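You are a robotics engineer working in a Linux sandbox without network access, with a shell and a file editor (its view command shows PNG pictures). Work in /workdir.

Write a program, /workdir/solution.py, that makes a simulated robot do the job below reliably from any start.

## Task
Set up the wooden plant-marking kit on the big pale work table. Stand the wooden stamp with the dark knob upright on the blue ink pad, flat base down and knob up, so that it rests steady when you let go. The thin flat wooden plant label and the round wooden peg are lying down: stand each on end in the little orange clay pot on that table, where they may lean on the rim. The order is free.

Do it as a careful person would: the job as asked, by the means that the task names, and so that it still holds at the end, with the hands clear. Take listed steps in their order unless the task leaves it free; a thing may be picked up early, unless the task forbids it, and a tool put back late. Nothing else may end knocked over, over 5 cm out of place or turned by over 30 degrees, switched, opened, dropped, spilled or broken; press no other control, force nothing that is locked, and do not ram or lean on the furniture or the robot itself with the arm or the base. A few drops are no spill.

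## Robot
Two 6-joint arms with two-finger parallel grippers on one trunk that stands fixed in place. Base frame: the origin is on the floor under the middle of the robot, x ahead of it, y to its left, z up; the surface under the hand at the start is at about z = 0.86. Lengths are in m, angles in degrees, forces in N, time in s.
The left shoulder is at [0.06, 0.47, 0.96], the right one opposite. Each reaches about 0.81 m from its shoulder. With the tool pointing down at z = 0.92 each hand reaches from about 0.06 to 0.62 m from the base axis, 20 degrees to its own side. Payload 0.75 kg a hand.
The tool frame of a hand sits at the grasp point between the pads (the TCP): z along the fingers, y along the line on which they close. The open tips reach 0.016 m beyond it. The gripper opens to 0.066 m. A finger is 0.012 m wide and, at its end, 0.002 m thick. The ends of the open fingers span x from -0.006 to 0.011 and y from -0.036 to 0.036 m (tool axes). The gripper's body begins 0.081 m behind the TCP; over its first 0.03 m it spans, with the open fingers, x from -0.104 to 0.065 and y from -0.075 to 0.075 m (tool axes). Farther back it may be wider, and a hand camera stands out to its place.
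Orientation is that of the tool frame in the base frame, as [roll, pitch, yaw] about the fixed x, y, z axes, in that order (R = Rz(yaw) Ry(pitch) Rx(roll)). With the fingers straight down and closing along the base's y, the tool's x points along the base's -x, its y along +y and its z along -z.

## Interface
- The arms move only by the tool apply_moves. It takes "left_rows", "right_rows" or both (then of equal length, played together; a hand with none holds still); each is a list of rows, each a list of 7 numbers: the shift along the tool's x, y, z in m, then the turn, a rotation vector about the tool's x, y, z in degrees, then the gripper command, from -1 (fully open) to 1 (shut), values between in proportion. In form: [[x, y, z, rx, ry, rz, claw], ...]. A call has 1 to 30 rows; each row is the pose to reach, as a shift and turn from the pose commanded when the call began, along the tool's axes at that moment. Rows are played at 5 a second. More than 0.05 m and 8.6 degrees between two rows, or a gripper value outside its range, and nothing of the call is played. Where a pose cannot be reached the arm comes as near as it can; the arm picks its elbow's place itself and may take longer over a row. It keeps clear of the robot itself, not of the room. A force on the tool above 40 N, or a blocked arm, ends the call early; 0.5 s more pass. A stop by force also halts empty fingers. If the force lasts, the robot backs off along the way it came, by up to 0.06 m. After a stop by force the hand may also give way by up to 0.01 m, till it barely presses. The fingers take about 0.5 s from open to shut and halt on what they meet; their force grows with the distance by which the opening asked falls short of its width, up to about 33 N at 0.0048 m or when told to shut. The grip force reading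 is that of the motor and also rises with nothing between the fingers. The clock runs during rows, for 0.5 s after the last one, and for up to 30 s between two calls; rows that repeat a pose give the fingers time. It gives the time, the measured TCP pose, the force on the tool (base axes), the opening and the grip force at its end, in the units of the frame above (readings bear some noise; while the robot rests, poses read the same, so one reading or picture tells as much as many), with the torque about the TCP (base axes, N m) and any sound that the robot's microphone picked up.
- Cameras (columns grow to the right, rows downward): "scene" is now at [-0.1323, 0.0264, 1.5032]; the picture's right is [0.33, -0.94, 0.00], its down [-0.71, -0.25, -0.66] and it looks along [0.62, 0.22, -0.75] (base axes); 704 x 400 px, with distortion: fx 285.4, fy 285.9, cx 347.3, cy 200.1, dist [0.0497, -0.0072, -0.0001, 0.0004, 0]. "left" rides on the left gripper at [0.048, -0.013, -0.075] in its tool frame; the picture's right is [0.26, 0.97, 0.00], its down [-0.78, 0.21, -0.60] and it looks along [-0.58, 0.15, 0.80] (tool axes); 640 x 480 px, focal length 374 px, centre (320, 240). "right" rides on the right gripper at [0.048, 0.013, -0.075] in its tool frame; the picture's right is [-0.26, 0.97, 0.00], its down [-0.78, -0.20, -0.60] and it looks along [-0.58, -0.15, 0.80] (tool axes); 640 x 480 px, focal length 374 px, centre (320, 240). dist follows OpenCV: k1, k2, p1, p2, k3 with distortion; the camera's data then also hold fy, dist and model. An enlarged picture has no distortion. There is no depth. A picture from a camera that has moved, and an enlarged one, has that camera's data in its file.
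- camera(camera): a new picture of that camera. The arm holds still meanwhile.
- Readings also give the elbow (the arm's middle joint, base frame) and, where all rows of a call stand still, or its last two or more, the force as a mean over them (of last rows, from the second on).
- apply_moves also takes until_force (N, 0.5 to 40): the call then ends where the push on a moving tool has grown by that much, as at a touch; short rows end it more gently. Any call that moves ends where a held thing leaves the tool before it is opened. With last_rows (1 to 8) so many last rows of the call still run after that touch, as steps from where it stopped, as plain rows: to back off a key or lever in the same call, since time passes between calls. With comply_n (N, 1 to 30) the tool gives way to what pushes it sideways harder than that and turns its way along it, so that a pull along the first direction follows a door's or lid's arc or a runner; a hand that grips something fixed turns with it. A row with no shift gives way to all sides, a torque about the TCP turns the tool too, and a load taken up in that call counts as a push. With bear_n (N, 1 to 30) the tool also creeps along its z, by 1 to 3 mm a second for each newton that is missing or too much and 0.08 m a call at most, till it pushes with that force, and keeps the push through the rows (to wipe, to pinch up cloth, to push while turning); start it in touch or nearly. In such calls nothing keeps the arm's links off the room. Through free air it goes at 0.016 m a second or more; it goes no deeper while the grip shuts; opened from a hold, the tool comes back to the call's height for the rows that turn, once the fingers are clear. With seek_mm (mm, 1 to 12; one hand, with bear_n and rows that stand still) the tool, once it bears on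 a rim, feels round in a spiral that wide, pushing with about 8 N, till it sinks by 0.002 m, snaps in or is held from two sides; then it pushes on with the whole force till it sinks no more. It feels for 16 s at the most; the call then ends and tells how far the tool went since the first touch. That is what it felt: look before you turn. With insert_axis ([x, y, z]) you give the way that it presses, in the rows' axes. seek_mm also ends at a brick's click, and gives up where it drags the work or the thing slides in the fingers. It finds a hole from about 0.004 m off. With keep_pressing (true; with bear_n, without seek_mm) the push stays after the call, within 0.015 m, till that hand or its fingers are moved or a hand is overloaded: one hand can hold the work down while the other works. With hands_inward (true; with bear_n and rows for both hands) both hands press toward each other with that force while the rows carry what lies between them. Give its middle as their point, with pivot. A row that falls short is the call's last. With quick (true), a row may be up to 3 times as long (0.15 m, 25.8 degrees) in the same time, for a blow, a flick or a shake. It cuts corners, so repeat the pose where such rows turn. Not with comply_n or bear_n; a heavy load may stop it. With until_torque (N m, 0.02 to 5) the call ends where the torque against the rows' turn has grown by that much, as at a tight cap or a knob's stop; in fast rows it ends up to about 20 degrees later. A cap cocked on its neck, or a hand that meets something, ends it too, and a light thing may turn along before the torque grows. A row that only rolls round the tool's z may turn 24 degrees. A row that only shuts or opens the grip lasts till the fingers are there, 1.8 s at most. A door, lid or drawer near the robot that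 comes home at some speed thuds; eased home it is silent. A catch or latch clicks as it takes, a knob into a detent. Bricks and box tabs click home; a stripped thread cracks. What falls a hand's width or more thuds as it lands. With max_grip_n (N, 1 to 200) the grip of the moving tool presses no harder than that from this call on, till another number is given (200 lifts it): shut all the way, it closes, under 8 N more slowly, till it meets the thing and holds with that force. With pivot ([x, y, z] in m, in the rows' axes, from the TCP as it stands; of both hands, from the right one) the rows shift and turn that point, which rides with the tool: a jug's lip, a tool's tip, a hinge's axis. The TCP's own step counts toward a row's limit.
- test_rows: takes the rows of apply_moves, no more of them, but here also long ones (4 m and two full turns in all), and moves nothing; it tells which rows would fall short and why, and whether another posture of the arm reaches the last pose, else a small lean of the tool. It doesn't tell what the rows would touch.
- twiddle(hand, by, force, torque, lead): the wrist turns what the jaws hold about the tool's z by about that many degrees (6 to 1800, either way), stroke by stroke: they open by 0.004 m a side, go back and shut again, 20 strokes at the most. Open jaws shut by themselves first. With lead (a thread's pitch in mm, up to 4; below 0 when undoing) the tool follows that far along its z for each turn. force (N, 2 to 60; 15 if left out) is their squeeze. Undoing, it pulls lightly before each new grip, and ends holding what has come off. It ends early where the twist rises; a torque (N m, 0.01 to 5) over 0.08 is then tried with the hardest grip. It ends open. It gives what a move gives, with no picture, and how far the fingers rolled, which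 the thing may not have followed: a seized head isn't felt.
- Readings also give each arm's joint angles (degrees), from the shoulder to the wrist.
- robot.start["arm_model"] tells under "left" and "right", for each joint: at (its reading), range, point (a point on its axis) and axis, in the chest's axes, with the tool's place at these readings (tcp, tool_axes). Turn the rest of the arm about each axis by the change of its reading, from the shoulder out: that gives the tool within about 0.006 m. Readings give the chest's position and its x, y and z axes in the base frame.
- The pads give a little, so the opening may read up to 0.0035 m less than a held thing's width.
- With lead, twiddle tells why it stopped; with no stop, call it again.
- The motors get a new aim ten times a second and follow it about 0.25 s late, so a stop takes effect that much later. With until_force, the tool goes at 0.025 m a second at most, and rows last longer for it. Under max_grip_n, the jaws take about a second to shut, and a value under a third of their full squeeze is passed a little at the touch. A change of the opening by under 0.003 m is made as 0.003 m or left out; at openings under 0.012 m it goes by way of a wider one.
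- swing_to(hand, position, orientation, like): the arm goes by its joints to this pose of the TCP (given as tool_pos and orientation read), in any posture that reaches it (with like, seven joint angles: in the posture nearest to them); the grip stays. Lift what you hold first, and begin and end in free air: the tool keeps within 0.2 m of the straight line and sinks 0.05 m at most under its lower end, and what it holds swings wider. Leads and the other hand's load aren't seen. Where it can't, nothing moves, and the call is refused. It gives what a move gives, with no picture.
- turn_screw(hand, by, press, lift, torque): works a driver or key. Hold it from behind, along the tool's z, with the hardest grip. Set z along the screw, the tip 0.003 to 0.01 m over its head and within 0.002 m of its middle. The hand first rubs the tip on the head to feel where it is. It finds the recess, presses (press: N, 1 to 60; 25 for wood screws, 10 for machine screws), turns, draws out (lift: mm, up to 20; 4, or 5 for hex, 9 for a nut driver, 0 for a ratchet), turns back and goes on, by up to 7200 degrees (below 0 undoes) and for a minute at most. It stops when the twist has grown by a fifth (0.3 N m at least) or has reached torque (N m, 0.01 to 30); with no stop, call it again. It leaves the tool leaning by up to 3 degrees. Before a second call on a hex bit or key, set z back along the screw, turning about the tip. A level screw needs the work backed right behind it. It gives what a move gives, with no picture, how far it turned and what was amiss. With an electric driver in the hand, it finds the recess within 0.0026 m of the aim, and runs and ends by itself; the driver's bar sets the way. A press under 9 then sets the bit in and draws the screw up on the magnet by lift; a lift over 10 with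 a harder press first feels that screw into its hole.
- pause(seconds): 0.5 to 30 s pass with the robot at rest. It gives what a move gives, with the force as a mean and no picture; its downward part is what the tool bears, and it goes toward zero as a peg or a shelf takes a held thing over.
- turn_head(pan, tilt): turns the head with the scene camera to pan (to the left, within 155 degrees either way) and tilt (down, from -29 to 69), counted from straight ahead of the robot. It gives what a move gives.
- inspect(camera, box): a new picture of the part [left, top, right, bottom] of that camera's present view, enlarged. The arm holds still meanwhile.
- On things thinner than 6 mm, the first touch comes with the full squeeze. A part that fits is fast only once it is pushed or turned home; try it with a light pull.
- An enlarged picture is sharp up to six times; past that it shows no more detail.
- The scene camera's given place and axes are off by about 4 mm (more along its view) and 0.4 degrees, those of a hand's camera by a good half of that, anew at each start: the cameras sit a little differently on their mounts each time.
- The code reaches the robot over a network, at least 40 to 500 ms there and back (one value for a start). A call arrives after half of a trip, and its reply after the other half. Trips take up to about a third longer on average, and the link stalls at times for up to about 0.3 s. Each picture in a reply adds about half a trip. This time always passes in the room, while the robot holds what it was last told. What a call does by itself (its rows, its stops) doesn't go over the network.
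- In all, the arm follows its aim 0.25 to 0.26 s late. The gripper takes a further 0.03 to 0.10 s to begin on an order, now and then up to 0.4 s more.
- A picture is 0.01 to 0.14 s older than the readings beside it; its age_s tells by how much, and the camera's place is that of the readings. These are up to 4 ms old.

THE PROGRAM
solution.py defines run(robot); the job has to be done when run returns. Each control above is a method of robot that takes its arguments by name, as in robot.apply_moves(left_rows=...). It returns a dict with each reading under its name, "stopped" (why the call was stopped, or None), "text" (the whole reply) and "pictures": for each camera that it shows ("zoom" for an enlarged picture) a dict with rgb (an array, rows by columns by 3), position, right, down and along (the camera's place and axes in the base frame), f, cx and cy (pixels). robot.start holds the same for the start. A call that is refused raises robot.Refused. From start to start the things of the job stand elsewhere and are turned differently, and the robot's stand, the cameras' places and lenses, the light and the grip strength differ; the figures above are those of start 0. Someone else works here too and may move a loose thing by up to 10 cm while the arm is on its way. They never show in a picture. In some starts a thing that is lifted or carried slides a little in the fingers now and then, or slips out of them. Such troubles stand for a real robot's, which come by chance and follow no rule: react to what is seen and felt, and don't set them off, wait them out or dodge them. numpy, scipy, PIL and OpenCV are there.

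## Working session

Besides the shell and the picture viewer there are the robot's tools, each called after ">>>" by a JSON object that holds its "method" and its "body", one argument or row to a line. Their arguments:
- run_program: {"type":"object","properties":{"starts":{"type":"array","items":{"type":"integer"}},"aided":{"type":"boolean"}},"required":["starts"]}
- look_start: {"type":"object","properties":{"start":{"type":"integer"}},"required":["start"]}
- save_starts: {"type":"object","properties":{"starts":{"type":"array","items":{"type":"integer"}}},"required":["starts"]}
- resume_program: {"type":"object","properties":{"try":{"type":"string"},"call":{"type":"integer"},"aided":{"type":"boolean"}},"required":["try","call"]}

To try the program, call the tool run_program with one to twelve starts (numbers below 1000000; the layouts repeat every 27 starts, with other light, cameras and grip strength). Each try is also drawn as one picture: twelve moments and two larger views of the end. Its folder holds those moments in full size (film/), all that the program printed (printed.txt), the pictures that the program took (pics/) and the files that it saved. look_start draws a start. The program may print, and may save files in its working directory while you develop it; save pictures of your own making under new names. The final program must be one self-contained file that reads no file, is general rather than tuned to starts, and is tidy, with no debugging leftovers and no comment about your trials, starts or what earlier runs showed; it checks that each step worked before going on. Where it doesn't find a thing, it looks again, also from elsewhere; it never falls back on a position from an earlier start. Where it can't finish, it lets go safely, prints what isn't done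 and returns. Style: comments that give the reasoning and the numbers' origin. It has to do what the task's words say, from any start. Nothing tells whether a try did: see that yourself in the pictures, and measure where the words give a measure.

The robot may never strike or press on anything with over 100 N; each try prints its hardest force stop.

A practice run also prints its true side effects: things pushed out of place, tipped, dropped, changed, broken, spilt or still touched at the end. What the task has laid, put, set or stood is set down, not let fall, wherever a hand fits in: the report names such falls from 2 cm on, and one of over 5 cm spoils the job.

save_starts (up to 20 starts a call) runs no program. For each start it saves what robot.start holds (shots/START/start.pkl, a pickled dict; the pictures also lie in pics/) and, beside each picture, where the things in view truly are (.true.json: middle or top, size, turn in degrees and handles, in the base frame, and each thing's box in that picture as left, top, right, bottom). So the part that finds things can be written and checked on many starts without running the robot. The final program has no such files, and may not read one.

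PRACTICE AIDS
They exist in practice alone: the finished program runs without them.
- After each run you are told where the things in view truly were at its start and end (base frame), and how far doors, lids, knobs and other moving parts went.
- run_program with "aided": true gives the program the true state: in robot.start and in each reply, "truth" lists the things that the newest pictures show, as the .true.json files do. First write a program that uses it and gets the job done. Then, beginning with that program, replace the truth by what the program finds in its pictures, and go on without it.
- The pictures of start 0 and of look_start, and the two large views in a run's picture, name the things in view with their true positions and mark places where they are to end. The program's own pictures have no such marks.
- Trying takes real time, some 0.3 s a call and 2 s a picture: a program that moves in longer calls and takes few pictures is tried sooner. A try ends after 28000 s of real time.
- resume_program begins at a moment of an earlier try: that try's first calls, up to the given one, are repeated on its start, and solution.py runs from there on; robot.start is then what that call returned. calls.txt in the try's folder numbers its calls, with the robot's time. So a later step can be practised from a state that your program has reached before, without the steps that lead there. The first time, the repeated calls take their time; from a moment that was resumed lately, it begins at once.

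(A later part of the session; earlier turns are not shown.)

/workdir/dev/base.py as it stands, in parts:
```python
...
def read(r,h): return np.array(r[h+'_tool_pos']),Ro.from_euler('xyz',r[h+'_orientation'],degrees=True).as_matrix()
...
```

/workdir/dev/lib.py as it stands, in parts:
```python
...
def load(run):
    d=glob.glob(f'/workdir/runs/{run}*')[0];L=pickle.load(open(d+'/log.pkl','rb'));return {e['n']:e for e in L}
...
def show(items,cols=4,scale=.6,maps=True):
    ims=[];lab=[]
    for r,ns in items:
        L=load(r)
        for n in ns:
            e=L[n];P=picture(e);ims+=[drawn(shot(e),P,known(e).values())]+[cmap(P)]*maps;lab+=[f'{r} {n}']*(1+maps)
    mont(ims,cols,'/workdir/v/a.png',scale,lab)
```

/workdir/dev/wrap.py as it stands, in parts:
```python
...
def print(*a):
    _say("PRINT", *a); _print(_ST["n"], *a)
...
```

>>> {"method": "run_program", "body": {
  "starts": [21,22,23,24,16,17,14,3],
  "aided": true
}}

```text
start 21: the program ran to its end; ended at 219 s after 137 calls; force stops 0; side effects: none; picture: runs/013_start21/film.png
truly, at the start (base frame, m): rubber stamp middle [0.381, 0.322, 0.896], turned 51.0 degrees; ink pad middle [0.536, 0.352, 0.867], turned 15.0 degrees; dolly peg middle [0.369, -0.144, 0.867], turned -72.0 degrees; seedling pot middle [0.61, 0.137, 0.894], turned -80.0 degrees; plant label middle [0.474, 0.136, 0.862], turned 139.0 degrees; coffee mill crank middle [0.619, 0.06, 1.051], turned to 0.0 degrees (shut 0.0, open 360.0); citrus press ram middle [0.65, -0.3, 1.122], slid to 0.0 (shut 0.0, open 0.075); grain mill crank middle [0.596, 0.458, 0.965], turned to 0.0 degrees (shut 0.0, open 360.0)
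truly, at the end (base frame, m): rubber stamp middle [0.539, 0.353, 0.911], turned 26.0 degrees; ink pad middle [0.536, 0.352, 0.867], turned 15.0 degrees; dolly peg middle [0.605, 0.157, 0.914], turned -79.0 degrees; seedling pot middle [0.61, 0.137, 0.894], turned -80.0 degrees; plant label middle [0.61, 0.116, 0.925], turned -128.0 degrees; grain mill crank middle [0.596, 0.458, 0.965], turned to 0.0 degrees (shut 0.0, open 360.0); nutcracker ram middle [0.65, -0.52, 1.05], slid to 0.0 (shut 0.0, open 0.06)
truly, parts that move: coffee mill crank turns from 0 (shut) to 360 (open) degrees: 0 at the start, 0 to 0 on the way, 0 at the end; citrus press ram slides from 0 (shut) to 75 (open) mm: 0 at the start, 0 to 0 on the way, 0 at the end; grain mill crank turns from 0 (shut) to 360 (open) degrees: 0 at the start, 0 to 0 on the way, 0 at the end; nutcracker ram slides from 0 (shut) to 60 (open) mm: 0 at the start, 0 to 0 on the way, 0 at the end; nutcracker lever turns from 0 (shut) to 110 (open) degrees: 0 at the start, 0 to 0 on the way, 0 at the end
137 Done: the stamp stands on the pad, the peg and the label in the pot.

start 22: the program ran to its end; ended at 501 s after 323 calls; force stops 0; side effects: egg stamp tipped; coffee mill crank was changed; picture: runs/013_start22/film.png
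truly, at the start (base frame, m): rubber stamp middle [0.244, -0.144, 0.896], turned -129.0 degrees; ink pad middle [0.581, -0.018, 0.867], turned 162.0 degrees; dolly peg middle [0.447, -0.423, 0.867], turned -52.0 degrees; seedling pot middle [0.423, -0.225, 0.894], turned -95.0 degrees; plant label middle [0.287, -0.053, 0.862], turned 169.0 degrees; grain mill crank middle [0.597, 0.358, 0.965], turned to 0.0 degrees (shut 0.0, open 360.0); citrus press ram middle [0.65, -0.4, 1.122], slid to 0.0 (shut 0.0, open 0.075); drinking glass middle [0.65, -0.4, 0.91], turned -71.0 degrees; citrus press lever middle [0.716, -0.436, 1.294], turned to 0.0 degrees (shut 0.0, open 110.0); coffee mill crank middle [0.619, -0.04, 1.051], turned to 0.0 degrees (shut 0.0, open 360.0); pottery mug middle [0.696, -0.169, 0.906], turned -140.0 degrees
truly, at the end (base frame, m): rubber stamp middle [0.629, 0.049, 0.873], turned -38.0 degrees; ink pad middle [0.581, -0.018, 0.867], turned 162.0 degrees; dolly peg middle [0.411, -0.212, 0.913], turned -56.0 degrees; seedling pot middle [0.423, -0.225, 0.894], turned -95.0 degrees; plant label middle [0.434, -0.248, 0.922], turned -159.0 degrees; nutcracker ram middle [0.65, -0.62, 1.05], slid to 0.0 (shut 0.0, open 0.06); citrus press ram middle [0.65, -0.4, 1.122], slid to 0.0 (shut 0.0, open 0.075); grain mill crank middle [0.597, 0.358, 0.965], turned to 0.0 degrees (shut 0.0, open 360.0)
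truly, parts that move: grain mill crank turns from 0 (shut) to 360 (open) degrees: 0 at the start, 0 to 0 on the way, 0 at the end; citrus press ram slides from 0 (shut) to 75 (open) mm: 0 at the start, 0 to 0 on the way, 0 at the end; citrus press lever turns from 0 (shut) to 110 (open) degrees: 0 at the start, 0 to 0 on the way, 0 at the end; coffee mill crank turns from 0 (shut) to 360 (open) degrees: 0 at the start, -48.7 to 0 on the way, -48.7 at the end; nutcracker ram slides from 0 (shut) to 60 (open) mm: 0 at the start, 0 to 0 on the way, 0 at the end; nutcracker lever turns from 0 (shut) to 110 (open) degrees: 0 at the start, 0 to 0 on the way, 0 at the end
280 Trying again: the stamp is not properly in the fingers.
287 Trying again: neither arm can bring the stamp to the pad.
291 Trying again: neither arm can bring the stamp to the pad.
295 Trying again: neither arm can bring the stamp to the pad.
299 Trying again: neither arm can bring the stamp to the pad.
303 Trying again: neither arm can bring the stamp to the pad.
307 Trying again: neither arm can bring the stamp to the pad.
311 Trying again: neither arm can bring the stamp to the pad.
315 Trying again: neither arm can bring the stamp to the pad.
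319 Trying again: neither arm can bring the stamp to the pad.
323 Not done: the stamp is not seen standing at the pad.

start 23: the program ran to its end; ended at 210 s after 161 calls; force stops 0; side effects: none; picture: runs/013_start23/film.png
truly, at the start (base frame, m): rubber stamp middle [0.251, 0.01, 0.896], turned 48.0 degrees; ink pad middle [0.41, 0.145, 0.867], turned -179.0 degrees; dolly peg middle [0.461, -0.224, 0.867], turned 48.0 degrees; seedling pot middle [0.359, -0.065, 0.894], turned -167.0 degrees; plant label middle [0.286, -0.122, 0.862], turned 168.0 degrees; coffee mill crank middle [0.619, 0.01, 1.051], turned to 0.0 degrees (shut 0.0, open 360.0); citrus press ram middle [0.65, -0.35, 1.122], slid to 0.0 (shut 0.0, open 0.075); drinking glass middle [0.65, -0.35, 0.91], turned -71.0 degrees
truly, at the end (base frame, m): rubber stamp middle [0.411, 0.145, 0.911], turned 14.0 degrees; ink pad middle [0.41, 0.145, 0.867], turned -179.0 degrees; dolly peg middle [0.374, -0.068, 0.911], turned -41.0 degrees; seedling pot middle [0.359, -0.065, 0.894], turned -167.0 degrees; plant label middle [0.339, -0.08, 0.921], turned -56.0 degrees; nutcracker ram middle [0.65, -0.57, 1.05], slid to 0.0 (shut 0.0, open 0.06); grain mill crank middle [0.597, 0.407, 0.965], turned to 0.0 degrees (shut 0.0, open 360.0); citrus press ram middle [0.65, -0.35, 1.122], slid to 0.0 (shut 0.0, open 0.075)
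truly, parts that move: coffee mill crank turns from 0 (shut) to 360 (open) degrees: 0 at the start, 0 to 0 on the way, 0 at the end; citrus press ram slides from 0 (shut) to 75 (open) mm: 0 at the start, 0 to 0 on the way, 0 at the end; grain mill crank turns from 0 (shut) to 360 (open) degrees: 0 at the start, 0 to 0 on the way, 0 at the end; nutcracker ram slides from 0 (shut) to 60 (open) mm: 0 at the start, 0 to 0 on the way, 0 at the end; citrus press lever turns from 0 (shut) to 110 (open) degrees: 0 at the start, 0 to 0 on the way, 0 at the end; nutcracker lever turns from 0 (shut) to 110 (open) degrees: 0 at the start, 0 to 0 on the way, 0 at the end
107 Trying again: the right arm was stopped (stopped in row 3 (right hand): the held thing left the tool; the commanded pose is now the measured one).
161 Done: the stamp stands on the pad, the peg and the label in the pot.

start 24: the program ran to its end; ended at 210 s after 155 calls; force stops 0; side effects: none; picture: runs/013_start24/film.png
truly, at the start (base frame, m): rubber stamp middle [0.429, 0.445, 0.896], turned -6.0 degrees; ink pad middle [0.441, 0.359, 0.867], turned -90.0 degrees; dolly peg middle [0.303, 0.047, 0.867], turned 145.0 degrees; seedling pot middle [0.298, 0.17, 0.894], turned 159.0 degrees; plant label middle [0.328, 0.345, 0.862], turned 7.0 degrees; grain mill crank middle [0.597, 0.407, 0.965], turned to 0.0 degrees (shut 0.0, open 360.0); citrus press ram middle [0.65, -0.35, 1.122], slid to 0.0 (shut 0.0, open 0.075); nutcracker ram middle [0.65, -0.57, 1.05], slid to 0.0 (shut 0.0, open 0.06); nutcracker lever middle [0.715, -0.606, 1.182], turned to 0.0 degrees (shut 0.0, open 110.0); citrus press lever middle [0.716, -0.386, 1.294], turned to 0.0 degrees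 (shut 0.0, open 110.0)
truly, at the end (base frame, m): rubber stamp middle [0.447, 0.359, 0.911], turned -70.0 degrees; ink pad middle [0.441, 0.359, 0.867], turned -90.0 degrees; dolly peg middle [0.317, 0.179, 0.914], turned -118.0 degrees; seedling pot middle [0.3, 0.17, 0.894], turned 158.0 degrees; plant label middle [0.277, 0.175, 0.919], turned -99.0 degrees; nutcracker ram middle [0.65, -0.57, 1.05], slid to 0.0 (shut 0.0, open 0.06); grain mill crank middle [0.597, 0.407, 0.965], turned to 0.0 degrees (shut 0.0, open 360.0); citrus press ram middle [0.65, -0.35, 1.122], slid to 0.0 (shut 0.0, open 0.075)
truly, parts that move: grain mill crank turns from 0 (shut) to 360 (open) degrees: 0 at the start, 0 to 0 on the way, 0 at the end; citrus press ram slides from 0 (shut) to 75 (open) mm: 0 at the start, 0 to 0 on the way, 0 at the end; nutcracker ram slides from 0 (shut) to 60 (open) mm: 0 at the start, 0 to 0 on the way, 0 at the end; nutcracker lever turns from 0 (shut) to 110 (open) degrees: 0 at the start, 0 to 0 on the way, 0 at the end; citrus press lever turns from 0 (shut) to 110 (open) degrees: 0 at the start, 0 to 0 on the way, 0 at the end; coffee mill crank turns from 0 (shut) to 360 (open) degrees: 0 at the start, 0 to 0 on the way, 0 at the end
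104 Trying again: the left arm was stopped (stopped in row 6 (left hand): the held thing left the tool; the commanded pose is now the measured one).
155 Done: the stamp stands on the pad, the peg and the label in the pot.

start 16: the program ran to its end; ended at 224 s after 165 calls; force stops 0; side effects: none; picture: runs/013_start16/film.png
truly, at the start (base frame, m): rubber stamp middle [0.443, 0.151, 0.896], turned 88.0 degrees; ink pad middle [0.52, 0.255, 0.867], turned 56.0 degrees; dolly peg middle [0.431, -0.23, 0.867], turned -64.0 degrees; seedling pot middle [0.56, -0.071, 0.894], turned -117.0 degrees; plant label middle [0.329, 0.092, 0.862], turned 105.0 degrees; coffee mill crank middle [0.619, -0.04, 1.051], turned to 0.0 degrees (shut 0.0, open 360.0); grain mill crank middle [0.597, 0.357, 0.965], turned to 0.0 degrees (shut 0.0, open 360.0)
truly, at the end (base frame, m): rubber stamp middle [0.52, 0.255, 0.911], turned 71.0 degrees; ink pad middle [0.52, 0.255, 0.867], turned 56.0 degrees; dolly peg middle [0.577, -0.084, 0.915], turned -43.0 degrees; seedling pot middle [0.56, -0.071, 0.894], turned -117.0 degrees; plant label middle [0.541, -0.089, 0.922], turned -48.0 degrees; nutcracker ram middle [0.65, -0.62, 1.05], slid to 0.0 (shut 0.0, open 0.06); citrus press ram middle [0.65, -0.4, 1.122], slid to 0.0 (shut 0.0, open 0.075); grain mill crank middle [0.597, 0.357, 0.965], turned to 0.0 degrees (shut 0.0, open 360.0)
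truly, parts that move: coffee mill crank turns from 0 (shut) to 360 (open) degrees: 0 at the start, 0 to 0 on the way, 0 at the end; grain mill crank turns from 0 (shut) to 360 (open) degrees: 0 at the start, 0 to 0 on the way, 0 at the end; citrus press ram slides from 0 (shut) to 75 (open) mm: 0 at the start, 0 to 0 on the way, 0 at the end; nutcracker ram slides from 0 (shut) to 60 (open) mm: 0 at the start, 0 to 0 on the way, 0 at the end; citrus press lever turns from 0 (shut) to 110 (open) degrees: 0 at the start, 0 to 0 on the way, 0 at the end; nutcracker lever turns from 0 (shut) to 110 (open) degrees: 0 at the start, 0 to 0 on the way, 0 at the end
54 Trying again: the peg is not where it was.
110 Trying again: the label is not where it was.
165 Done: the stamp stands on the pad, the peg and the label in the pot.

start 17: the program ran to its end; ended at 204 s after 138 calls; force stops 0; side effects: none; picture: runs/013_start17/film.png
truly, at the start (base frame, m): rubber stamp middle [0.423, 0.107, 0.896], turned -19.0 degrees; ink pad middle [0.517, 0.082, 0.867], turned 55.0 degrees; dolly peg middle [0.493, -0.228, 0.867], turned -177.0 degrees; seedling pot middle [0.5, -0.063, 0.894], turned 87.0 degrees; plant label middle [0.418, -0.047, 0.862], turned -13.0 degrees; coffee mill crank middle [0.619, 0.06, 1.051], turned to 0.0 degrees (shut 0.0, open 360.0); citrus press ram middle [0.65, -0.3, 1.122], slid to 0.0 (shut 0.0, open 0.075); drinking glass middle [0.65, -0.3, 0.91], turned -71.0 degrees
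truly, at the end (base frame, m): rubber stamp middle [0.512, 0.085, 0.911], turned 58.0 degrees; ink pad middle [0.517, 0.082, 0.867], turned 55.0 degrees; dolly peg middle [0.499, -0.044, 0.915], turned 103.0 degrees; seedling pot middle [0.5, -0.063, 0.894], turned 87.0 degrees; plant label middle [0.507, -0.087, 0.921], turned -165.0 degrees; grain mill crank middle [0.597, 0.457, 0.965], turned to 0.0 degrees (shut 0.0, open 360.0); nutcracker ram middle [0.65, -0.52, 1.05], slid to 0.0 (shut 0.0, open 0.06)
truly, parts that move: coffee mill crank turns from 0 (shut) to 360 (open) degrees: 0 at the start, 0 to 0 on the way, 0 at the end; citrus press ram slides from 0 (shut) to 75 (open) mm: 0 at the start, 0 to 0 on the way, 0 at the end; grain mill crank turns from 0 (shut) to 360 (open) degrees: 0 at the start, 0 to 0 on the way, 0 at the end; nutcracker ram slides from 0 (shut) to 60 (open) mm: 0 at the start, 0 to 0 on the way, 0 at the end; nutcracker lever turns from 0 (shut) to 110 (open) degrees: 0 at the start, 0 to 0 on the way, 0 at the end; citrus press lever turns from 0 (shut) to 110 (open) degrees: 0 at the start, 0 to 0 on the way, 0 at the end; passata mill crank turns from 0 (shut) to 360 (open) degrees: 0 at the start, 0 to 0 on the way, 0 at the end
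138 Done: the stamp stands on the pad, the peg and the label in the pot.

start 14: the program ran to its end; ended at 274 s after 179 calls; force stops 0; side effects: none; picture: runs/013_start14/film.png
truly, at the start (base frame, m): rubber stamp middle [0.31, 0.077, 0.896], turned 163.0 degrees; ink pad middle [0.477, 0.168, 0.867], turned 100.0 degrees; dolly peg middle [0.574, -0.245, 0.867], turned 135.0 degrees; seedling pot middle [0.578, -0.072, 0.894], turned 107.0 degrees; plant label middle [0.306, -0.134, 0.862], turned -70.0 degrees; grain mill crank middle [0.647, 0.157, 0.965], turned to 0.0 degrees (shut 0.0, open 360.0); coffee mill crank middle [0.669, -0.24, 1.051], turned to 0.0 degrees (shut 0.0, open 360.0)
truly, at the end (base frame, m): rubber stamp middle [0.476, 0.168, 0.911], turned 116.0 degrees; ink pad middle [0.477, 0.168, 0.867], turned 100.0 degrees; dolly peg middle [0.55, -0.076, 0.912], turned -166.0 degrees; seedling pot middle [0.562, -0.067, 0.894], turned 115.0 degrees; plant label middle [0.545, -0.067, 0.937], turned -96.0 degrees
truly, parts that move: grain mill crank turns from 0 (shut) to 360 (open) degrees: 0 at the start, 0 to 0 on the way, 0 at the end; coffee mill crank turns from 0 (shut) to 360 (open) degrees: 0 at the start, 0 to 0 on the way, 0 at the end; citrus press ram slides from 0 (shut) to 75 (open) mm: 0 at the start, 0 to 0 on the way, 0 at the end; nutcracker ram slides from 0 (shut) to 60 (open) mm: 0 at the start, 0 to 0 on the way, 0 at the end; citrus press lever turns from 0 (shut) to 110 (open) degrees: 0 at the start, 0 to 0 on the way, 0 at the end
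56 Trying again: the peg is not where it was.
179 Done: the stamp stands on the pad, the peg and the label in the pot.

start 3: the program ran to its end; ended at 187 s after 127 calls; force stops 0; side effects: none; picture: runs/013_start3/film.png
truly, at the start (base frame, m): rubber stamp middle [0.401, 0.294, 0.896], turned -23.0 degrees; ink pad middle [0.512, 0.231, 0.867], turned 166.0 degrees; dolly peg middle [0.335, -0.014, 0.867], turned -136.0 degrees; seedling pot middle [0.346, 0.169, 0.894], turned -84.0 degrees; plant label middle [0.245, 0.132, 0.862], turned -122.0 degrees; grain mill crank middle [0.597, 0.357, 0.965], turned to 0.0 degrees (shut 0.0, open 360.0); citrus press ram middle [0.65, -0.4, 1.122], slid to 0.0 (shut 0.0, open 0.075); nutcracker ram middle [0.65, -0.62, 1.05], slid to 0.0 (shut 0.0, open 0.06); drinking glass middle [0.65, -0.4, 0.91], turned -71.0 degrees
truly, at the end (base frame, m): rubber stamp middle [0.52, 0.229, 0.911], turned 3.0 degrees; ink pad middle [0.512, 0.231, 0.867], turned 166.0 degrees; dolly peg middle [0.356, 0.185, 0.913], turned -126.0 degrees; seedling pot middle [0.346, 0.169, 0.894], turned -84.0 degrees; plant label middle [0.356, 0.146, 0.922], turned 18.0 degrees; nutcracker ram middle [0.65, -0.62, 1.05], slid to 0.0 (shut 0.0, open 0.06); citrus press ram middle [0.65, -0.4, 1.122], slid to 0.0 (shut 0.0, open 0.075)
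truly, parts that move: grain mill crank turns from 0 (shut) to 360 (open) degrees: 0 at the start, 0 to 0 on the way, 0 at the end; citrus press ram slides from 0 (shut) to 75 (open) mm: 0 at the start, 0 to 0 on the way, 0 at the end; nutcracker ram slides from 0 (shut) to 60 (open) mm: 0 at the start, 0 to 0 on the way, 0 at the end; coffee mill crank turns from 0 (shut) to 360 (open) degrees: 0 at the start, 0 to 0 on the way, 0 at the end
127 Done: the stamp stands on the pad, the peg and the label in the pot.
```

View /workdir/runs/013_start22/film.png

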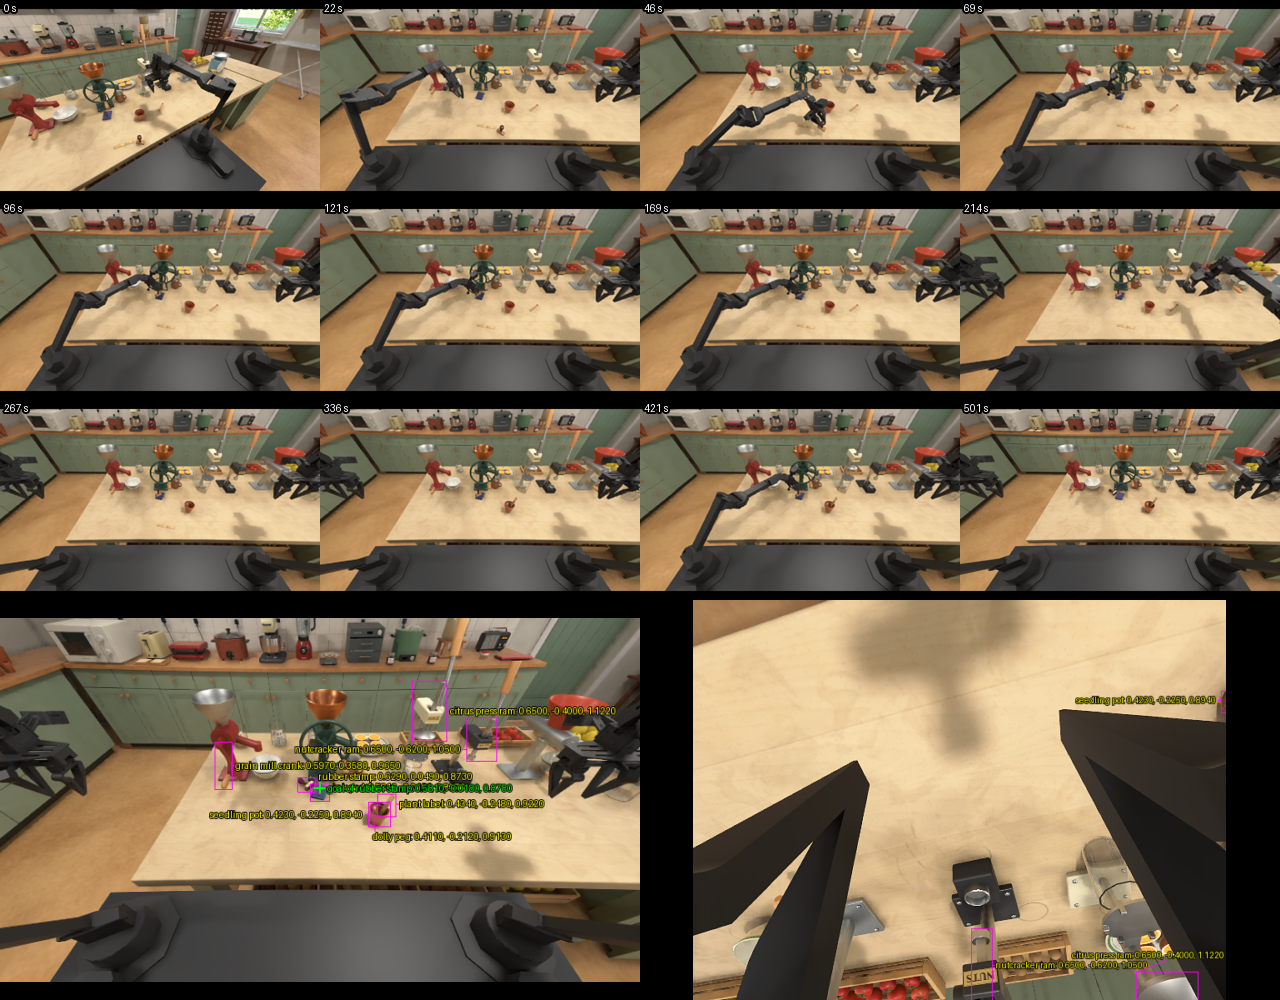

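```bash
cd /workdir && cat dev/wrap.py; cat dev/lib.py; cat runs/013_start22/events.txt | head -150
```

```text
# ======== development wrapper ========
import pickle, traceback, builtins, time
np.set_printoptions(precision=1, suppress=True, linewidth=200)
_LOG, _EV, _ST = [], [], {"n": 0, "t": 0, "truth": {}}
def _say(*a):
    _EV.append("%3d %5.1f " % (_ST["n"], _ST["t"]) + " ".join(str(x) for x in a))
_print = builtins.print
def print(*a):
    _say("PRINT", *a); _print(_ST["n"], *a)
class _Robot:
    def __init__(s, r): s._r = r; s.start = r.start; s.Refused = r.Refused
    def __getattr__(s, name):
        f = getattr(s._r, name)
        def call(**kw):
            rep = f(**kw); _ST["n"] += 1; _ST["t"] = rep.get("clock", _ST["t"])
            job = _ST.get("job")
            e = dict(n=_ST["n"], name=name, kw=kw, rep={k: v for k, v in rep.items() if k not in ("text", "pictures")}, pics={})
            for k, p in rep.get("pictures", {}).items():
                e["pics"][k] = dict(p, rgb=cv2.imencode(".png", p["rgb"])[1])
            if job and e["pics"]:
                e["things"] = {k: t.pose for k, t in job.things.items() if t}
                e["arms"] = {a.side: dict(error=a.error, doubt=a.doubt, read=a.read_pose, held=a.held and (a.held.kind, a.held.pose)) for a in job.arms}
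            if rep.get("stopped"): _say("STOPPED", rep["stopped"])
            _LOG.append(e); return rep
        return call
def _tap(cls, name, tell):
    f = getattr(cls, name) if cls else globals()[name]
    def g(*a, **k):
        before = tell(None, *a, **k); out = f(*a, **k); _say(name, before(out)); return out
    setattr(cls, name, g) if cls else globals().__setitem__(name, g)
def _d(a, b):
    return "%s mm %s deg" % ((place(b) - place(a)) * 1000, np.degrees(Rotation.from_matrix(b[:3, :3] @ a[:3, :3].T).as_rotvec()))
def _th(t): return "None" if t is None else "%s %s lean %.0f" % (t.kind, t.middle * 1000, t.lean)
def _look(_, job, arm, target=None):
    p = arm.pose; return lambda o: "%s %s %s %s" % (arm.side, target, sorted(o[1]), _d(p, arm.pose))
_tap(Job, "look", _look)
_tap(Job, "find", lambda _, j, k, *t: lambda o: _th(o))
_tap(Job, "find_bounds", lambda _, j, t: lambda o: "front %.3f back %.3f %s" % (j.front, j.back, [(place(np.linalg.inv(s.inward)) * 1000, s.half[0]) for s in j.fixtures[:2]]))
_tap(Job, "in_place", lambda _, j, t, p, a: lambda o: "%s %s" % (o, t.kind))
_tap(Job, "confirm", lambda _, j, a, k: lambda o: place(o) * 1000)
def _mh(_, job, arm, pic):
    h = arm.held; return lambda o: "tool frame foot %s, middle %s" % (_d(h.pose, arm.held.pose), (arm.held.middle - h.middle) * 1000)
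_tap(Job, "measure_hold", _mh)
_tap(Picture, "search_pot", lambda _, p, k, *a: lambda o: "%s c%.2f s%.2f" % (_th(o[0]), o[1].contrast, o[1].seen))
_tap(Arm, "settle", lambda _, a, pose, *r: lambda o: "%s miss %s" % (place(pose) * 1000, _d(pose, a.pose)))
def _lo(_, a, d):
    p = a.pose; return lambda o: "%s %s F %s" % (o, _d(p, a.pose), _LOG[-1]["rep"][a.side + "_wrist_force"])
_tap(Arm, "lower", _lo)
_tap(Arm, "grip", lambda _, a, o_: lambda o: "%.3f -> %.4f %s N" % (o_, a.opening, _LOG[-1]["rep"][a.side + "_grasp_force"]))
_tap(Job, "travel", lambda _, j, a, q, *r: lambda o: "%s %s miss %s open %.4f" % (a.side, q.round(), a.joints - q, a.opening))
_tl = lambda T: np.degrees(np.arccos(-T[2, 2]))
_tap(None, "plan_transfer", lambda _, a, t, *r: lambda o: "%s %s cost %.1f tilt %.0f" % (a.side, t.kind, o.cost, _tl(o.grasp)))
_tap(None, "plan_goal", lambda _, a, *r: lambda o: "cost %.1f tilt %.0f" % (o[0], _tl(o[1])))
_init = Job.__init__
def _init2(s, r): _init(s, r); _ST["job"] = s
Job.__init__ = _init2
_run = run
def run(robot):
    t0 = time.process_time()
    try: _run(_Robot(robot))
    except Exception: _say(traceback.format_exc()); _print(traceback.format_exc()[-900:])
    finally:
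        _say("cpu %.0f" % (time.process_time() - t0))
        open("events.txt", "w").write("\n".join(_EV) + "\n"); pickle.dump(_LOG, open("log.pkl", "wb"))
import sys,json,glob,pickle,time,os
sys.path.insert(0,'/workdir');from mont import mont
exec(''.join(open(f'/workdir/src/{f}.py').read() for f in('a_geom','b_arm','c_plan','d_see','e_job')))
np.set_printoptions(precision=2,suppress=True,linewidth=200)
exec(open('/workdir/dev/tp.py').read().split('\n',3)[3].split('if __name__')[0])
exec('def drawn'+open('/workdir/dev/ts.py').read().split('def drawn')[1].split('if __name__')[0])
def load(run):
    d=glob.glob(f'/workdir/runs/{run}*')[0];L=pickle.load(open(d+'/log.pkl','rb'));return {e['n']:e for e in L}
def shot(e):
    p=list(e['pics'].values())[0];return dict(p,rgb=cv2.imdecode(p['rgb'],1))
def picture(e):
    k=list(e['pics'])[0];C=np.eye(4)
    if k in('left','right'):
        a=e['arms'][k];sg=-1 if k=='left' else 1
        C=shift(*a['error'][6:])@link_frames(sg,solve_joints(sg,a['read'])+a['error'][:6])[1]@np.linalg.inv(a['read'])
    return Picture(shot(e),C)
def known(e):
    T={k:Thing(k,p) for k,p in e['things'].items()}
    for k,a in e['arms'].items():
        sg=-1 if k=='left' else 1
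        if a['held']:T[a['held'][0]]=Thing(a['held'][0],shift(*a['error'][6:])@link_frames(sg,solve_joints(sg,a['read'])+a['error'][:6])[1]@a['held'][1])
    return T
def ab(rgb):
    r,g,b=np.moveaxis(np.log(cv2.GaussianBlur(np.float32(rgb),(0,0),1)+4),-1,0);a=r-g;b=b-g;m=(g>np.percentile(g,60))
    a-=np.median(a[m]);b-=np.median(b[m])
    return [np.uint8(np.clip(128+x*500,0,255))[...,None].repeat(3,2) for x in(a,b)]
def show(items,cols=4,scale=.6,maps=True):
    ims=[];lab=[]
    for r,ns in items:
        L=load(r)
        for n in ns:
            e=L[n];P=picture(e);ims+=[drawn(shot(e),P,known(e).values())]+[cmap(P)]*maps;lab+=[f'{r} {n}']*(1+maps)
    mont(ims,cols,'/workdir/v/a.png',scale,lab)
  1   2.1 travel left [-23. -26.  95.   0. 110. -23.] miss [-0.9 -0.5  0.   0.2 -0.  -0.8] open 0.0661
  2   5.0 travel right [-23. -26.  95.   0. 110. -23.] miss [-0.8 -0.7  0.7  0.3 -0.3 -0.9] open 0.0661
  8   6.8 find_bounds front 0.186 back 0.609 [(array([582.6, -38.4, 965. ]), np.float64(0.017)), (array([582.5, 361. , 925. ]), np.float64(0.017))]
  9   6.8 find pad [570.3 -17.1 867.5] lean 0
 10   6.8 find pot [ 410.8 -224.1  894. ] lean 0
 11   6.8 find stamp [ 230.2 -142.4  896. ] lean 0
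 12   6.8 find peg [ 433.5 -422.4  867. ] lean 90
 13   6.8 find label [273.6 -51.7 862. ] lean 90
 13   6.8 plan_transfer left stamp cost 13.8 tilt 50
 13   6.8 plan_transfer right stamp cost 18.8 tilt 70
 15  24.3 travel left [ 50.  30.  66.  44.  79. -19.] miss [-0.1 -0.7  1.2 -1.1 -0.5  0.1] open 0.0661
 16  24.3 look left stamp ['label', 'peg', 'pot', 'stamp'] [-10.1   6.9   4.3] mm [-0.   3.1  0.7] deg
 16  24.3 confirm [0. 0. 0.]
 17  28.8 travel left [ 61.  58.  28.  48.  81. -76.] miss [ 0.2  3.3 -5.1 -0.3  1.5  2.5] open 0.0661
 18  30.4 grip 0.066 -> 0.0661 0.1 N
 19  30.4 look left stamp ['stamp'] [ 1.2 -2.7  2.9] mm [ 0.1 -0.3  0.2] deg
 19  30.4 confirm [0. 0. 0.]
 23  36.6 settle [ 230.6 -142.   939.8] miss [ 2.9 -3.8  7.1] mm [-1.1 -0.9  0.3] deg
 24  36.6 look left stamp ['stamp'] [ 0.  -0.3  0.8] mm [-0.   0.2 -0.1] deg
 24  36.6 confirm [0. 0. 0.]
 28  42.2 settle [ 230.6 -142.   919.8] miss [-1.2 -0.2 -2.8] mm [ 0.2  0.5 -0.2] deg
 29  44.0 grip 0.000 -> 0.0239 32.9 N
 30  46.2 plan_goal cost 14.0 tilt 50
 31  51.6 travel left [ 40.  44.  56.  22.  33. -29.] miss [ 0.1 -0.3 -0.1 -0.   1.1  0.6] open 0.0239
 32  51.6 look left pad [] [0. 0. 0.] mm [0. 0. 0.] deg
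 33  51.6 in_place True pad
 33  51.6 measure_hold tool frame foot [-0.9  1.2 -2.2] mm [-0.2  0.1  0.3] deg, middle [-0.9  1.  -2.1]
 35  55.2 settle [564.8  -2.3 958.4] miss [0.8 0.2 0.2] mm [-0.4 -0.2  0.1] deg
 38  58.4 settle [564.8  -2.3 951.4] miss [-0.2  0.2 -0.1] mm [-0.1  0.1 -0.6] deg
 40  59.5 in_place True pad
 47  67.8 lower True [  1.3   0.4 -12.8] mm [-0.5 -0.   0.7] deg F [-6.4, 3.1, 1.7]
 48  69.4 grip 0.056 -> 0.0559 0.0 N
 51  78.4 travel left [-21. -25.  96.   0. 110. -21.] miss [-0.6 -2.   0.5  1.7 -0.7 -0.7] open 0.0559
 52  79.9 grip 0.066 -> 0.0657 0.0 N
 54  79.9 find pad [570.3 -17.1 867.5] lean 0
 54  79.9 find pot [ 410.8 -224.1  894. ] lean 0
 55  79.9 find stamp [563.9  -0.3 911. ] lean 0
 55  79.9 find peg [ 433.5 -422.4  867. ] lean 90
 55  79.9 find label [273.6 -51.7 862. ] lean 90
 55  79.9 plan_transfer left stamp cost 19.3 tilt 50
 55  79.9 plan_transfer right stamp cost 31.8 tilt 40
 57  91.9 travel left [ 42.  18.  81.  -6.  40. -64.] miss [ 0.1  0.   0.3 -0.6  0.2 -1.3] open 0.0657
 58  91.9 look left stamp ['pad', 'peg', 'pot', 'stamp'] [-2.5  1.5  1.4] mm [ 0.5 -0.3  0.1] deg
 58  91.9 confirm [0. 0. 0.]
 59  96.3 travel left [ 38.  45.  50.  26.  40. -35.] miss [ 0.8 -0.2  0.4  0.7 -0.5  0.6] open 0.0661
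 60  97.8 grip 0.066 -> 0.0657 0.0 N
 61  97.8 look left stamp ['stamp'] [-2.6  0.3 -0.6] mm [0.1 0.1 0. ] deg
 61  97.8 confirm [0. 0. 0.]
 65 103.7 settle [563.6   0.3 954.8] miss [-0.3  1.  -7.9] mm [0.4 0.7 0.9] deg
 66 103.7 look left stamp [] [0. 0. 0.] mm [0. 0. 0.] deg
 67 103.7 in_place True stamp
 67 103.7 confirm [0. 0. 0.]
 71 109.4 settle [563.6   0.3 934.8] miss [-0.5 -0.4 -2.3] mm [ 0.2  0.  -0.4] deg
 72 111.3 grip 0.000 -> 0.0236 32.9 N
 73 113.6 plan_goal cost 11.8 tilt 50
 74 114.9 travel left [ 38.  46.  51.  27.  38. -36.] miss [ 0.  -0.2  1.2  0.8 -1.  -0.9] open 0.0236
 75 114.9 look left pad [] [0. 0. 0.] mm [0. 0. 0.] deg
 76 114.9 in_place True pad
 76 114.9 measure_hold tool frame foot [-1.7  1.4  0.4] mm [-0.5 -1.4  0.3] deg, middle [-1.1  1.  -0.2]
 76 114.9 settle [563.2  -0.1 958.3] miss [ 0.9 -0.2 -2.2] mm [-0.2 -0.1 -0. ] deg
 79 119.5 settle [563.2  -0.1 951.3] miss [-0.4  0.2 -1.1] mm [ 0.4 -0.2 -0.2] deg
 81 120.7 in_place True pad
 88 129.0 lower True [  1.3  -0.7 -10.8] mm [-0.4 -0.1  0.1] deg F [-5.8, 3.0, 0.9]
 89 130.6 grip 0.056 -> 0.0562 0.1 N
 92 139.8 travel left [-21. -24.  95.   0. 110. -21.] miss [ 0.2 -2.   0.3  1.6 -0.5 -0.3] open 0.0562
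 93 141.4 grip 0.066 -> 0.0661 0.1 N
 95 141.4 find pad [570.3 -17.1 867.5] lean 0
 95 141.4 find pot [ 410.8 -224.1  894. ] lean 0
 96 141.4 find stamp [563.4  -1.5 911. ] lean 0
 96 141.4 find peg [ 433.5 -422.4  867. ] lean 90
 96 141.4 find label [273.6 -51.7 862. ] lean 90
 96 141.4 plan_transfer left stamp cost 21.2 tilt 50
 96 141.4 plan_transfer right stamp cost 31.4 tilt 40
 98 153.7 travel left [ 44.  32.  56.  -9.  60. -64.] miss [-0.1 -0.2  0.3 -0.4 -0.3 -0.1] open 0.0661
 99 153.7 look left stamp ['pad', 'peg', 'pot', 'stamp'] [-0.7  0.8  2.2] mm [ 0.1 -0.4  0.3] deg
 99 153.7 confirm [0. 0. 0.]
100 158.1 travel left [ 38.  46.  48.  26.  42. -35.] miss [ 0.6  0.4 -0.9 -0.3  0.9  1.2] open 0.0646
101 159.5 grip 0.066 -> 0.0646 0.1 N
102 159.5 look left stamp ['stamp'] [-0.6 -0.3 -1.2] mm [ 0.   0.1 -0. ] deg
102 159.5 confirm [0. 0. 0.]
106 165.1 settle [563.1  -0.9 954.8] miss [-1.   0.5 -2.5] mm [0.3 0.7 0.2] deg
107 165.1 look left stamp [] [0. 0. 0.] mm [0. 0. 0.] deg
108 165.1 in_place True stamp
108 165.1 confirm [0. 0. 0.]
112 170.8 settle [563.1  -0.9 934.8] miss [ 1.   1.4 -3. ] mm [0.6 0.4 0.4] deg
113 172.7 grip 0.000 -> 0.0232 32.6 N
114 174.9 plan_goal cost 12.0 tilt 50
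115 175.9 travel left [ 38.  47.  50.  26.  39. -35.] miss [-0.1  0.  -0.9 -0.  -0.1  0. ] open 0.0232
116 175.9 look left pad [] [0. 0. 0.] mm [0. 0. 0.] deg
117 175.9 in_place True pad
117 175.9 measure_hold tool frame foot [-1.   0.8  1.5] mm [ 0.1 -1.5  0.5] deg, middle [-0.4  0.6  0.7]
121 181.8 settle [563.5   0.6 960.3] miss [-1.7  0.4 -3.9] mm [0.5 0.8 0.1] deg
124 185.1 settle [563.5   0.6 953.3] miss [-0.5  1.   1. ] mm [-0.2 -0.2  0.4] deg
126 186.4 in_place True pad
130 191.4 lower True [ 0.1 -1.3 -2.6] mm [-0.2 -0.  -0.2] deg F [1.8, -0.9, -7.5]
131 193.1 grip 0.056 -> 0.0562 0.1 N
134 202.3 travel left [-21. -24.  94.   0. 110. -21.] miss [-0.6 -2.3  0.4  1.6  0.2 -1.5] open 0.0562
135 203.8 grip 0.066 -> 0.0661 0.1 N
137 203.8 find pad [570.3 -17.1 867.5] lean 0
137 203.8 find pot [ 410.8 -224.1  894. ] lean 0
138 203.8 find stamp [563.6  -2.6 911. ] lean 0
138 203.8 find peg [ 433.5 -422.4  867. ] lean 90
138 203.8 find label [273.6 -51.7 862. ] lean 90
138 203.8 plan_transfer left label cost 3.0 tilt 20
138 203.8 plan_transfer right label cost 0.9 tilt 20
138 203.8 plan_transfer left peg cost inf tilt 10
138 203.8 plan_transfer right peg cost 1.7 tilt 20
139 214.4 travel right [  -4.   -6.   97.    5.   81. -107.] miss [-0.4 -0.4 -0.1  0.7 -0.3  0.7] open 0.0661
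140 214.4 look right peg ['label', 'pad', 'peg', 'pot'] [-11.8  -1.1  -0.3] mm [-1.1 -0.5  1. ] deg
140 214.4 confirm [-0.  0.  0.]
141 217.8 travel right [ 23.   4. 115. -23.  58. -93.] miss [ 0.   0.2 -1.1  0.1  0.4 -0.1] open 0.0661
142 219.5 grip 0.040 -> 0.0399 0.1 N
143 219.5 look right peg ['peg'] [-3.2 -1.1 -0. ] mm [0.2 0.1 0.3] deg
143 219.5 confirm [ 0. -0. -0.]
144 221.6 settle [ 405.  -386.5  895.9] miss [-1.   2.  -0.1] mm [-0.  -0.1  0.8] deg
145 221.6 look right peg ['peg'] [-0.1 -0.2  1.2] mm [-0. -0. -0.] deg
145 221.6 confirm [ 0. -0. -0.]
147 224.4 settle [ 405.  -386.5  889.9] miss [ 0.1  0.2 -0.6] mm [-0.3 -0.2 -0.1] deg
153 231.0 lower True [-0.9 -0.1 -6.1] mm [-0.1 -0.3  0.2] deg F [-2.5, 1.8, 10.5]
154 232.7 grip 0.000 -> 0.0110 32.8 N
155 234.8 plan_goal cost 0.9 tilt 63
156 239.6 travel right [  12.   18.   89.   60.   94. -116.] miss [-0.1 -0.3  0.3 -0.5 -0.1  0.1] open 0.0106
157 239.6 look right pot [] [0. 0. 0.] mm [0. 0. 0.] deg
158 239.6 in_place True pot
158 239.6 measure_hold tool frame foot [-1.2 -3.3  1.6] mm [ 0.3  0.7 -0.8] deg, middle [-1.4 -2.5  2.1]
158 239.6 settle [ 395.1 -223.8 1048.8] miss [ 1.3  1.5 -0. ] mm [-0.5 -0.1 -0.1] deg
160 244.0 settle [ 395.1 -223.8  981.8] miss [ 0.3  1.2 -1.4] mm [-0.1 -0.2 -0. ] deg
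162 245.1 in_place True pot
167 251.1 lower False [  0.2  -0.4 -12.5] mm [ 0.2 -0.  -0.1] deg F [4.1, -0.8, 8.2]
168 253.6 grip 0.030 -> 0.0296 0.1 N
171 264.1 travel right [-22. -24.  94.   0. 109. -22.] miss [-1.4 -1.1  0.7  0.6 -0.2 -1.2] open 0.0296
172 266.6 grip 0.066 -> 0.0657 0.0 N
174 266.6 find pad [570.3 -17.1 867.5] lean 0
174 266.6 find pot [ 410.8 -224.1  894. ] lean 0
175 266.6 find stamp [563.6  -2.6 911. ] lean 0
175 266.6 find None
175 266.6 find label [273.6 -51.7 862. ] lean 90
176 266.6 search_pot peg [ 397.9 -209.2  914.2] lean 161 c0.75 s0.73
176 266.6 plan_transfer left label cost 11.9 tilt 20
176 266.6 plan_transfer right label cost 4.9 tilt 28
178 279.5 travel right [ 74.  -1. 113. -20.  46.  92.] miss [ 0.2  0.  -0.4 -1.5  0.5  1.6] open 0.0657
179 279.5 look right label ['label', 'pad', 'pot', 'stamp'] [-2.4  3.6 -2.7] mm [0.1 0.3 0.2] deg
179 279.5 confirm [0. 0. 0.]
180 285.5 travel right [ 54.   4. 118.  21.  34. 140.] miss [ 1.2 -0.1  0.1 -1.2 -0.5  1. ] open 0.0657
181 287.2 grip 0.044 -> 0.0437 0.0 N
182 287.2 look right label ['label'] [ 1.1  0.5 -0.4] mm [ 0.1 -0.1  0. ] deg
183 287.2 in_place True label
183 287.2 confirm [0. 0. 0.]
184 289.8 settle [ 263.  -105.4  895.3] miss [ 1.1 -0.   1.6] mm [-0.   0.3 -0.3] deg
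185 289.8 look right label ['label'] [ 0.1  0.  -0.2] mm [ 0.  0. -0.] deg
```

```bash
cd /workdir && sed -n '165,215p' runs/013_start22/events.txt | cut -c1-150; python3 -c "
exec(open('dev/lib.py').read())
L=load('013_start22');print([ (n,list(e['pics'])) for n,e in L.items() if e['pics'] and n>190])
show([('013_start22',[9,33,40,55,58,96])],3,.7,False)"
```

```text
212 326.7 grip 0.034 -> 0.0338 0.1 N
215 335.7 travel right [-22. -23.  94.   0. 109. -22.] miss [-1.  -0.8 -0.   1.2  0.5 -0.6] open 0.0338
216 338.2 grip 0.066 -> 0.0657 0.0 N
218 338.2 find pad [570.3 -17.1 867.5] lean 0
218 338.2 find pot [ 410.8 -224.1  894. ] lean 0
219 338.2 find stamp [563.5  -2.6 911. ] lean 0
219 338.2 find None
219 338.2 find None
220 338.2 search_pot peg [ 398.3 -209.5  914.2] lean 19 c0.76 s0.77
220 338.2 search_pot label [ 421.  -246.2  922. ] lean 23 c0.84 s0.91
220 338.2 search_pot peg [ 398.3 -209.5  914.2] lean 19 c0.76 s0.77
220 338.2 plan_transfer left stamp cost 22.8 tilt 50
220 338.2 plan_transfer right stamp cost 31.3 tilt 50
222 351.1 travel left [ 42.  19.  78.  -6.  42. -66.] miss [ 0.   0.1  0.1 -0.9 -0.2  0.7] open 0.0661
223 351.1 look left stamp ['pad', 'pot', 'stamp'] [-0.2  0.9  1.5] mm [ 0.1 -0.3  0.1] deg
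223 351.1 confirm [0. 0. 0.]
224 355.3 travel left [ 38.  46.  47.  26.  42. -34.] miss [ 0.8 -0.  -0.6 -0.3  0.8  0.7] open 0.0657
225 356.9 grip 0.066 -> 0.0654 0.1 N
226 356.9 look left stamp ['stamp'] [-0.3 -0.7 -0.8] mm [ 0.   0.1 -0. ] deg
226 356.9 confirm [0. 0. 0.]
230 362.2 settle [563.2  -2.  954.8] miss [-5.8 -5.7 -1.2] mm [-0.1  0.3 -0.8] deg
231 362.2 look left stamp [] [0. 0. 0.] mm [0. 0. 0.] deg
232 362.2 in_place True stamp
232 362.2 confirm [0. 0. 0.]
236 368.7 settle [563.2  -2.  934.8] miss [ 0.7 -0.3 -1.5] mm [ 0.1 -0.4 -0. ] deg
237 370.5 grip 0.000 -> 0.0232 33.3 N
238 372.6 plan_goal cost 12.6 tilt 50
239 373.8 travel left [ 39.  46.  52.  22.  35. -29.] miss [-0.2  0.2 -0.5  0.6  0.7 -0.3] open 0.0232
240 373.8 look left pad [] [0. 0. 0.] mm [0. 0. 0.] deg
241 373.8 in_place True pad
241 373.8 measure_hold tool frame foot [-3.   1.5 -1.2] mm [-0.3 -1.6 -0.1] deg, middle [-2.4  1.4 -1.9]
242 376.1 settle [562.9  -0.  955.1] miss [1.3 0.1 0.1] mm [ 0.3 -0.5  0.3] deg
246 381.3 settle [562.9  -0.  948.1] miss [5.7 5.7 2.4] mm [-0.4 -0.1  1. ] deg
248 382.6 in_place True pad
254 389.6 lower True [ 0.6 -1.1 -8.6] mm [-0.6 -0.   0.3] deg F [-7.7, 5.9, 1.6]
255 391.4 grip 0.056 -> 0.0562 0.1 N
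258 400.5 travel left [-21. -23.  94.   0. 110. -21.] miss [-1.4 -1.8  0.2  1.6 -0.4 -1.9] open 0.0562
259 402.0 grip 0.066 -> 0.0661 0.0 N
261 402.0 find pad [570.3 -17.1 867.5] lean 0
261 402.0 find pot [ 410.8 -224.1  894. ] lean 0
262 402.0 find stamp [562.6  -1.  911. ] lean 0
262 402.0 find None
262 402.0 find None
263 402.0 search_pot peg [ 398.3 -209.5  914.2] lean 19 c0.77 s0.77
263 402.0 search_pot label [ 421.  -246.2  922.1] lean 23 c0.84 s0.91
263 402.0 search_pot peg [ 398.3 -209.5  914.2] lean 19 c0.77 s0.77
263 402.0 plan_transfer left stamp cost 20.6 tilt 50
263 402.0 plan_transfer right stamp cost 31.9 tilt 50
265 415.1 travel left [ 43.  26.  70.  -8.  46. -65.] miss [ 0.3  0.   0.6 -1.1  0.2  0.4] open 0.0661
266 415.1 look left stamp ['pad', 'pot', 'stamp'] [-0.8  0.4  1.1] mm [ 0.1 -0.2  0.1] deg
266 415.1 confirm [0. 0. 0.]
[(199, ['right']), (200, ['zoom']), (206, ['zoom']), (217, ['zoom']), (218, ['zoom']), (219, ['zoom']), (220, ['zoom']), (223, ['left']), (226, ['left']), (231, ['left']), (232, ['zoom']), (240, ['left']), (241, ['zoom']), (248, ['zoom']), (260, ['zoom']), (261, ['zoom']), (262, ['zoom']), (263, ['zoom']), (266, ['left']), (269, ['left']), (274, ['left']), (275, ['zoom']), (284, ['zoom']), (285, ['zoom']), (286, ['zoom']), (287, ['zoom']), (288, ['zoom']), (289, ['zoom']), (290, ['zoom']), (291, ['zoom']), (292, ['zoom']), (293, ['zoom']), (294, ['zoom']), (295, ['zoom']), (296, ['zoom']), (297, ['zoom']), (298, ['zoom']), (299, ['zoom']), (300, ['zoom']), (301, ['zoom']), (302, ['zoom']), (303, ['zoom']), (304, ['zoom']), (305, ['zoom']), (306, ['zoom']), (307, ['zoom']), (308, ['zoom']), (309, ['zoom']), (310, ['zoom']), (311, ['zoom']), (312, ['zoom']), (313, ['zoom']), (314, ['zoom']), (315, ['zoom']), (316, ['zoom']), (317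, ['zoom']), (318, ['zoom']), (319, ['zoom']), (320, ['zoom']), (321, ['zoom']), (322, ['zoom']), (323, ['zoom'])]
```

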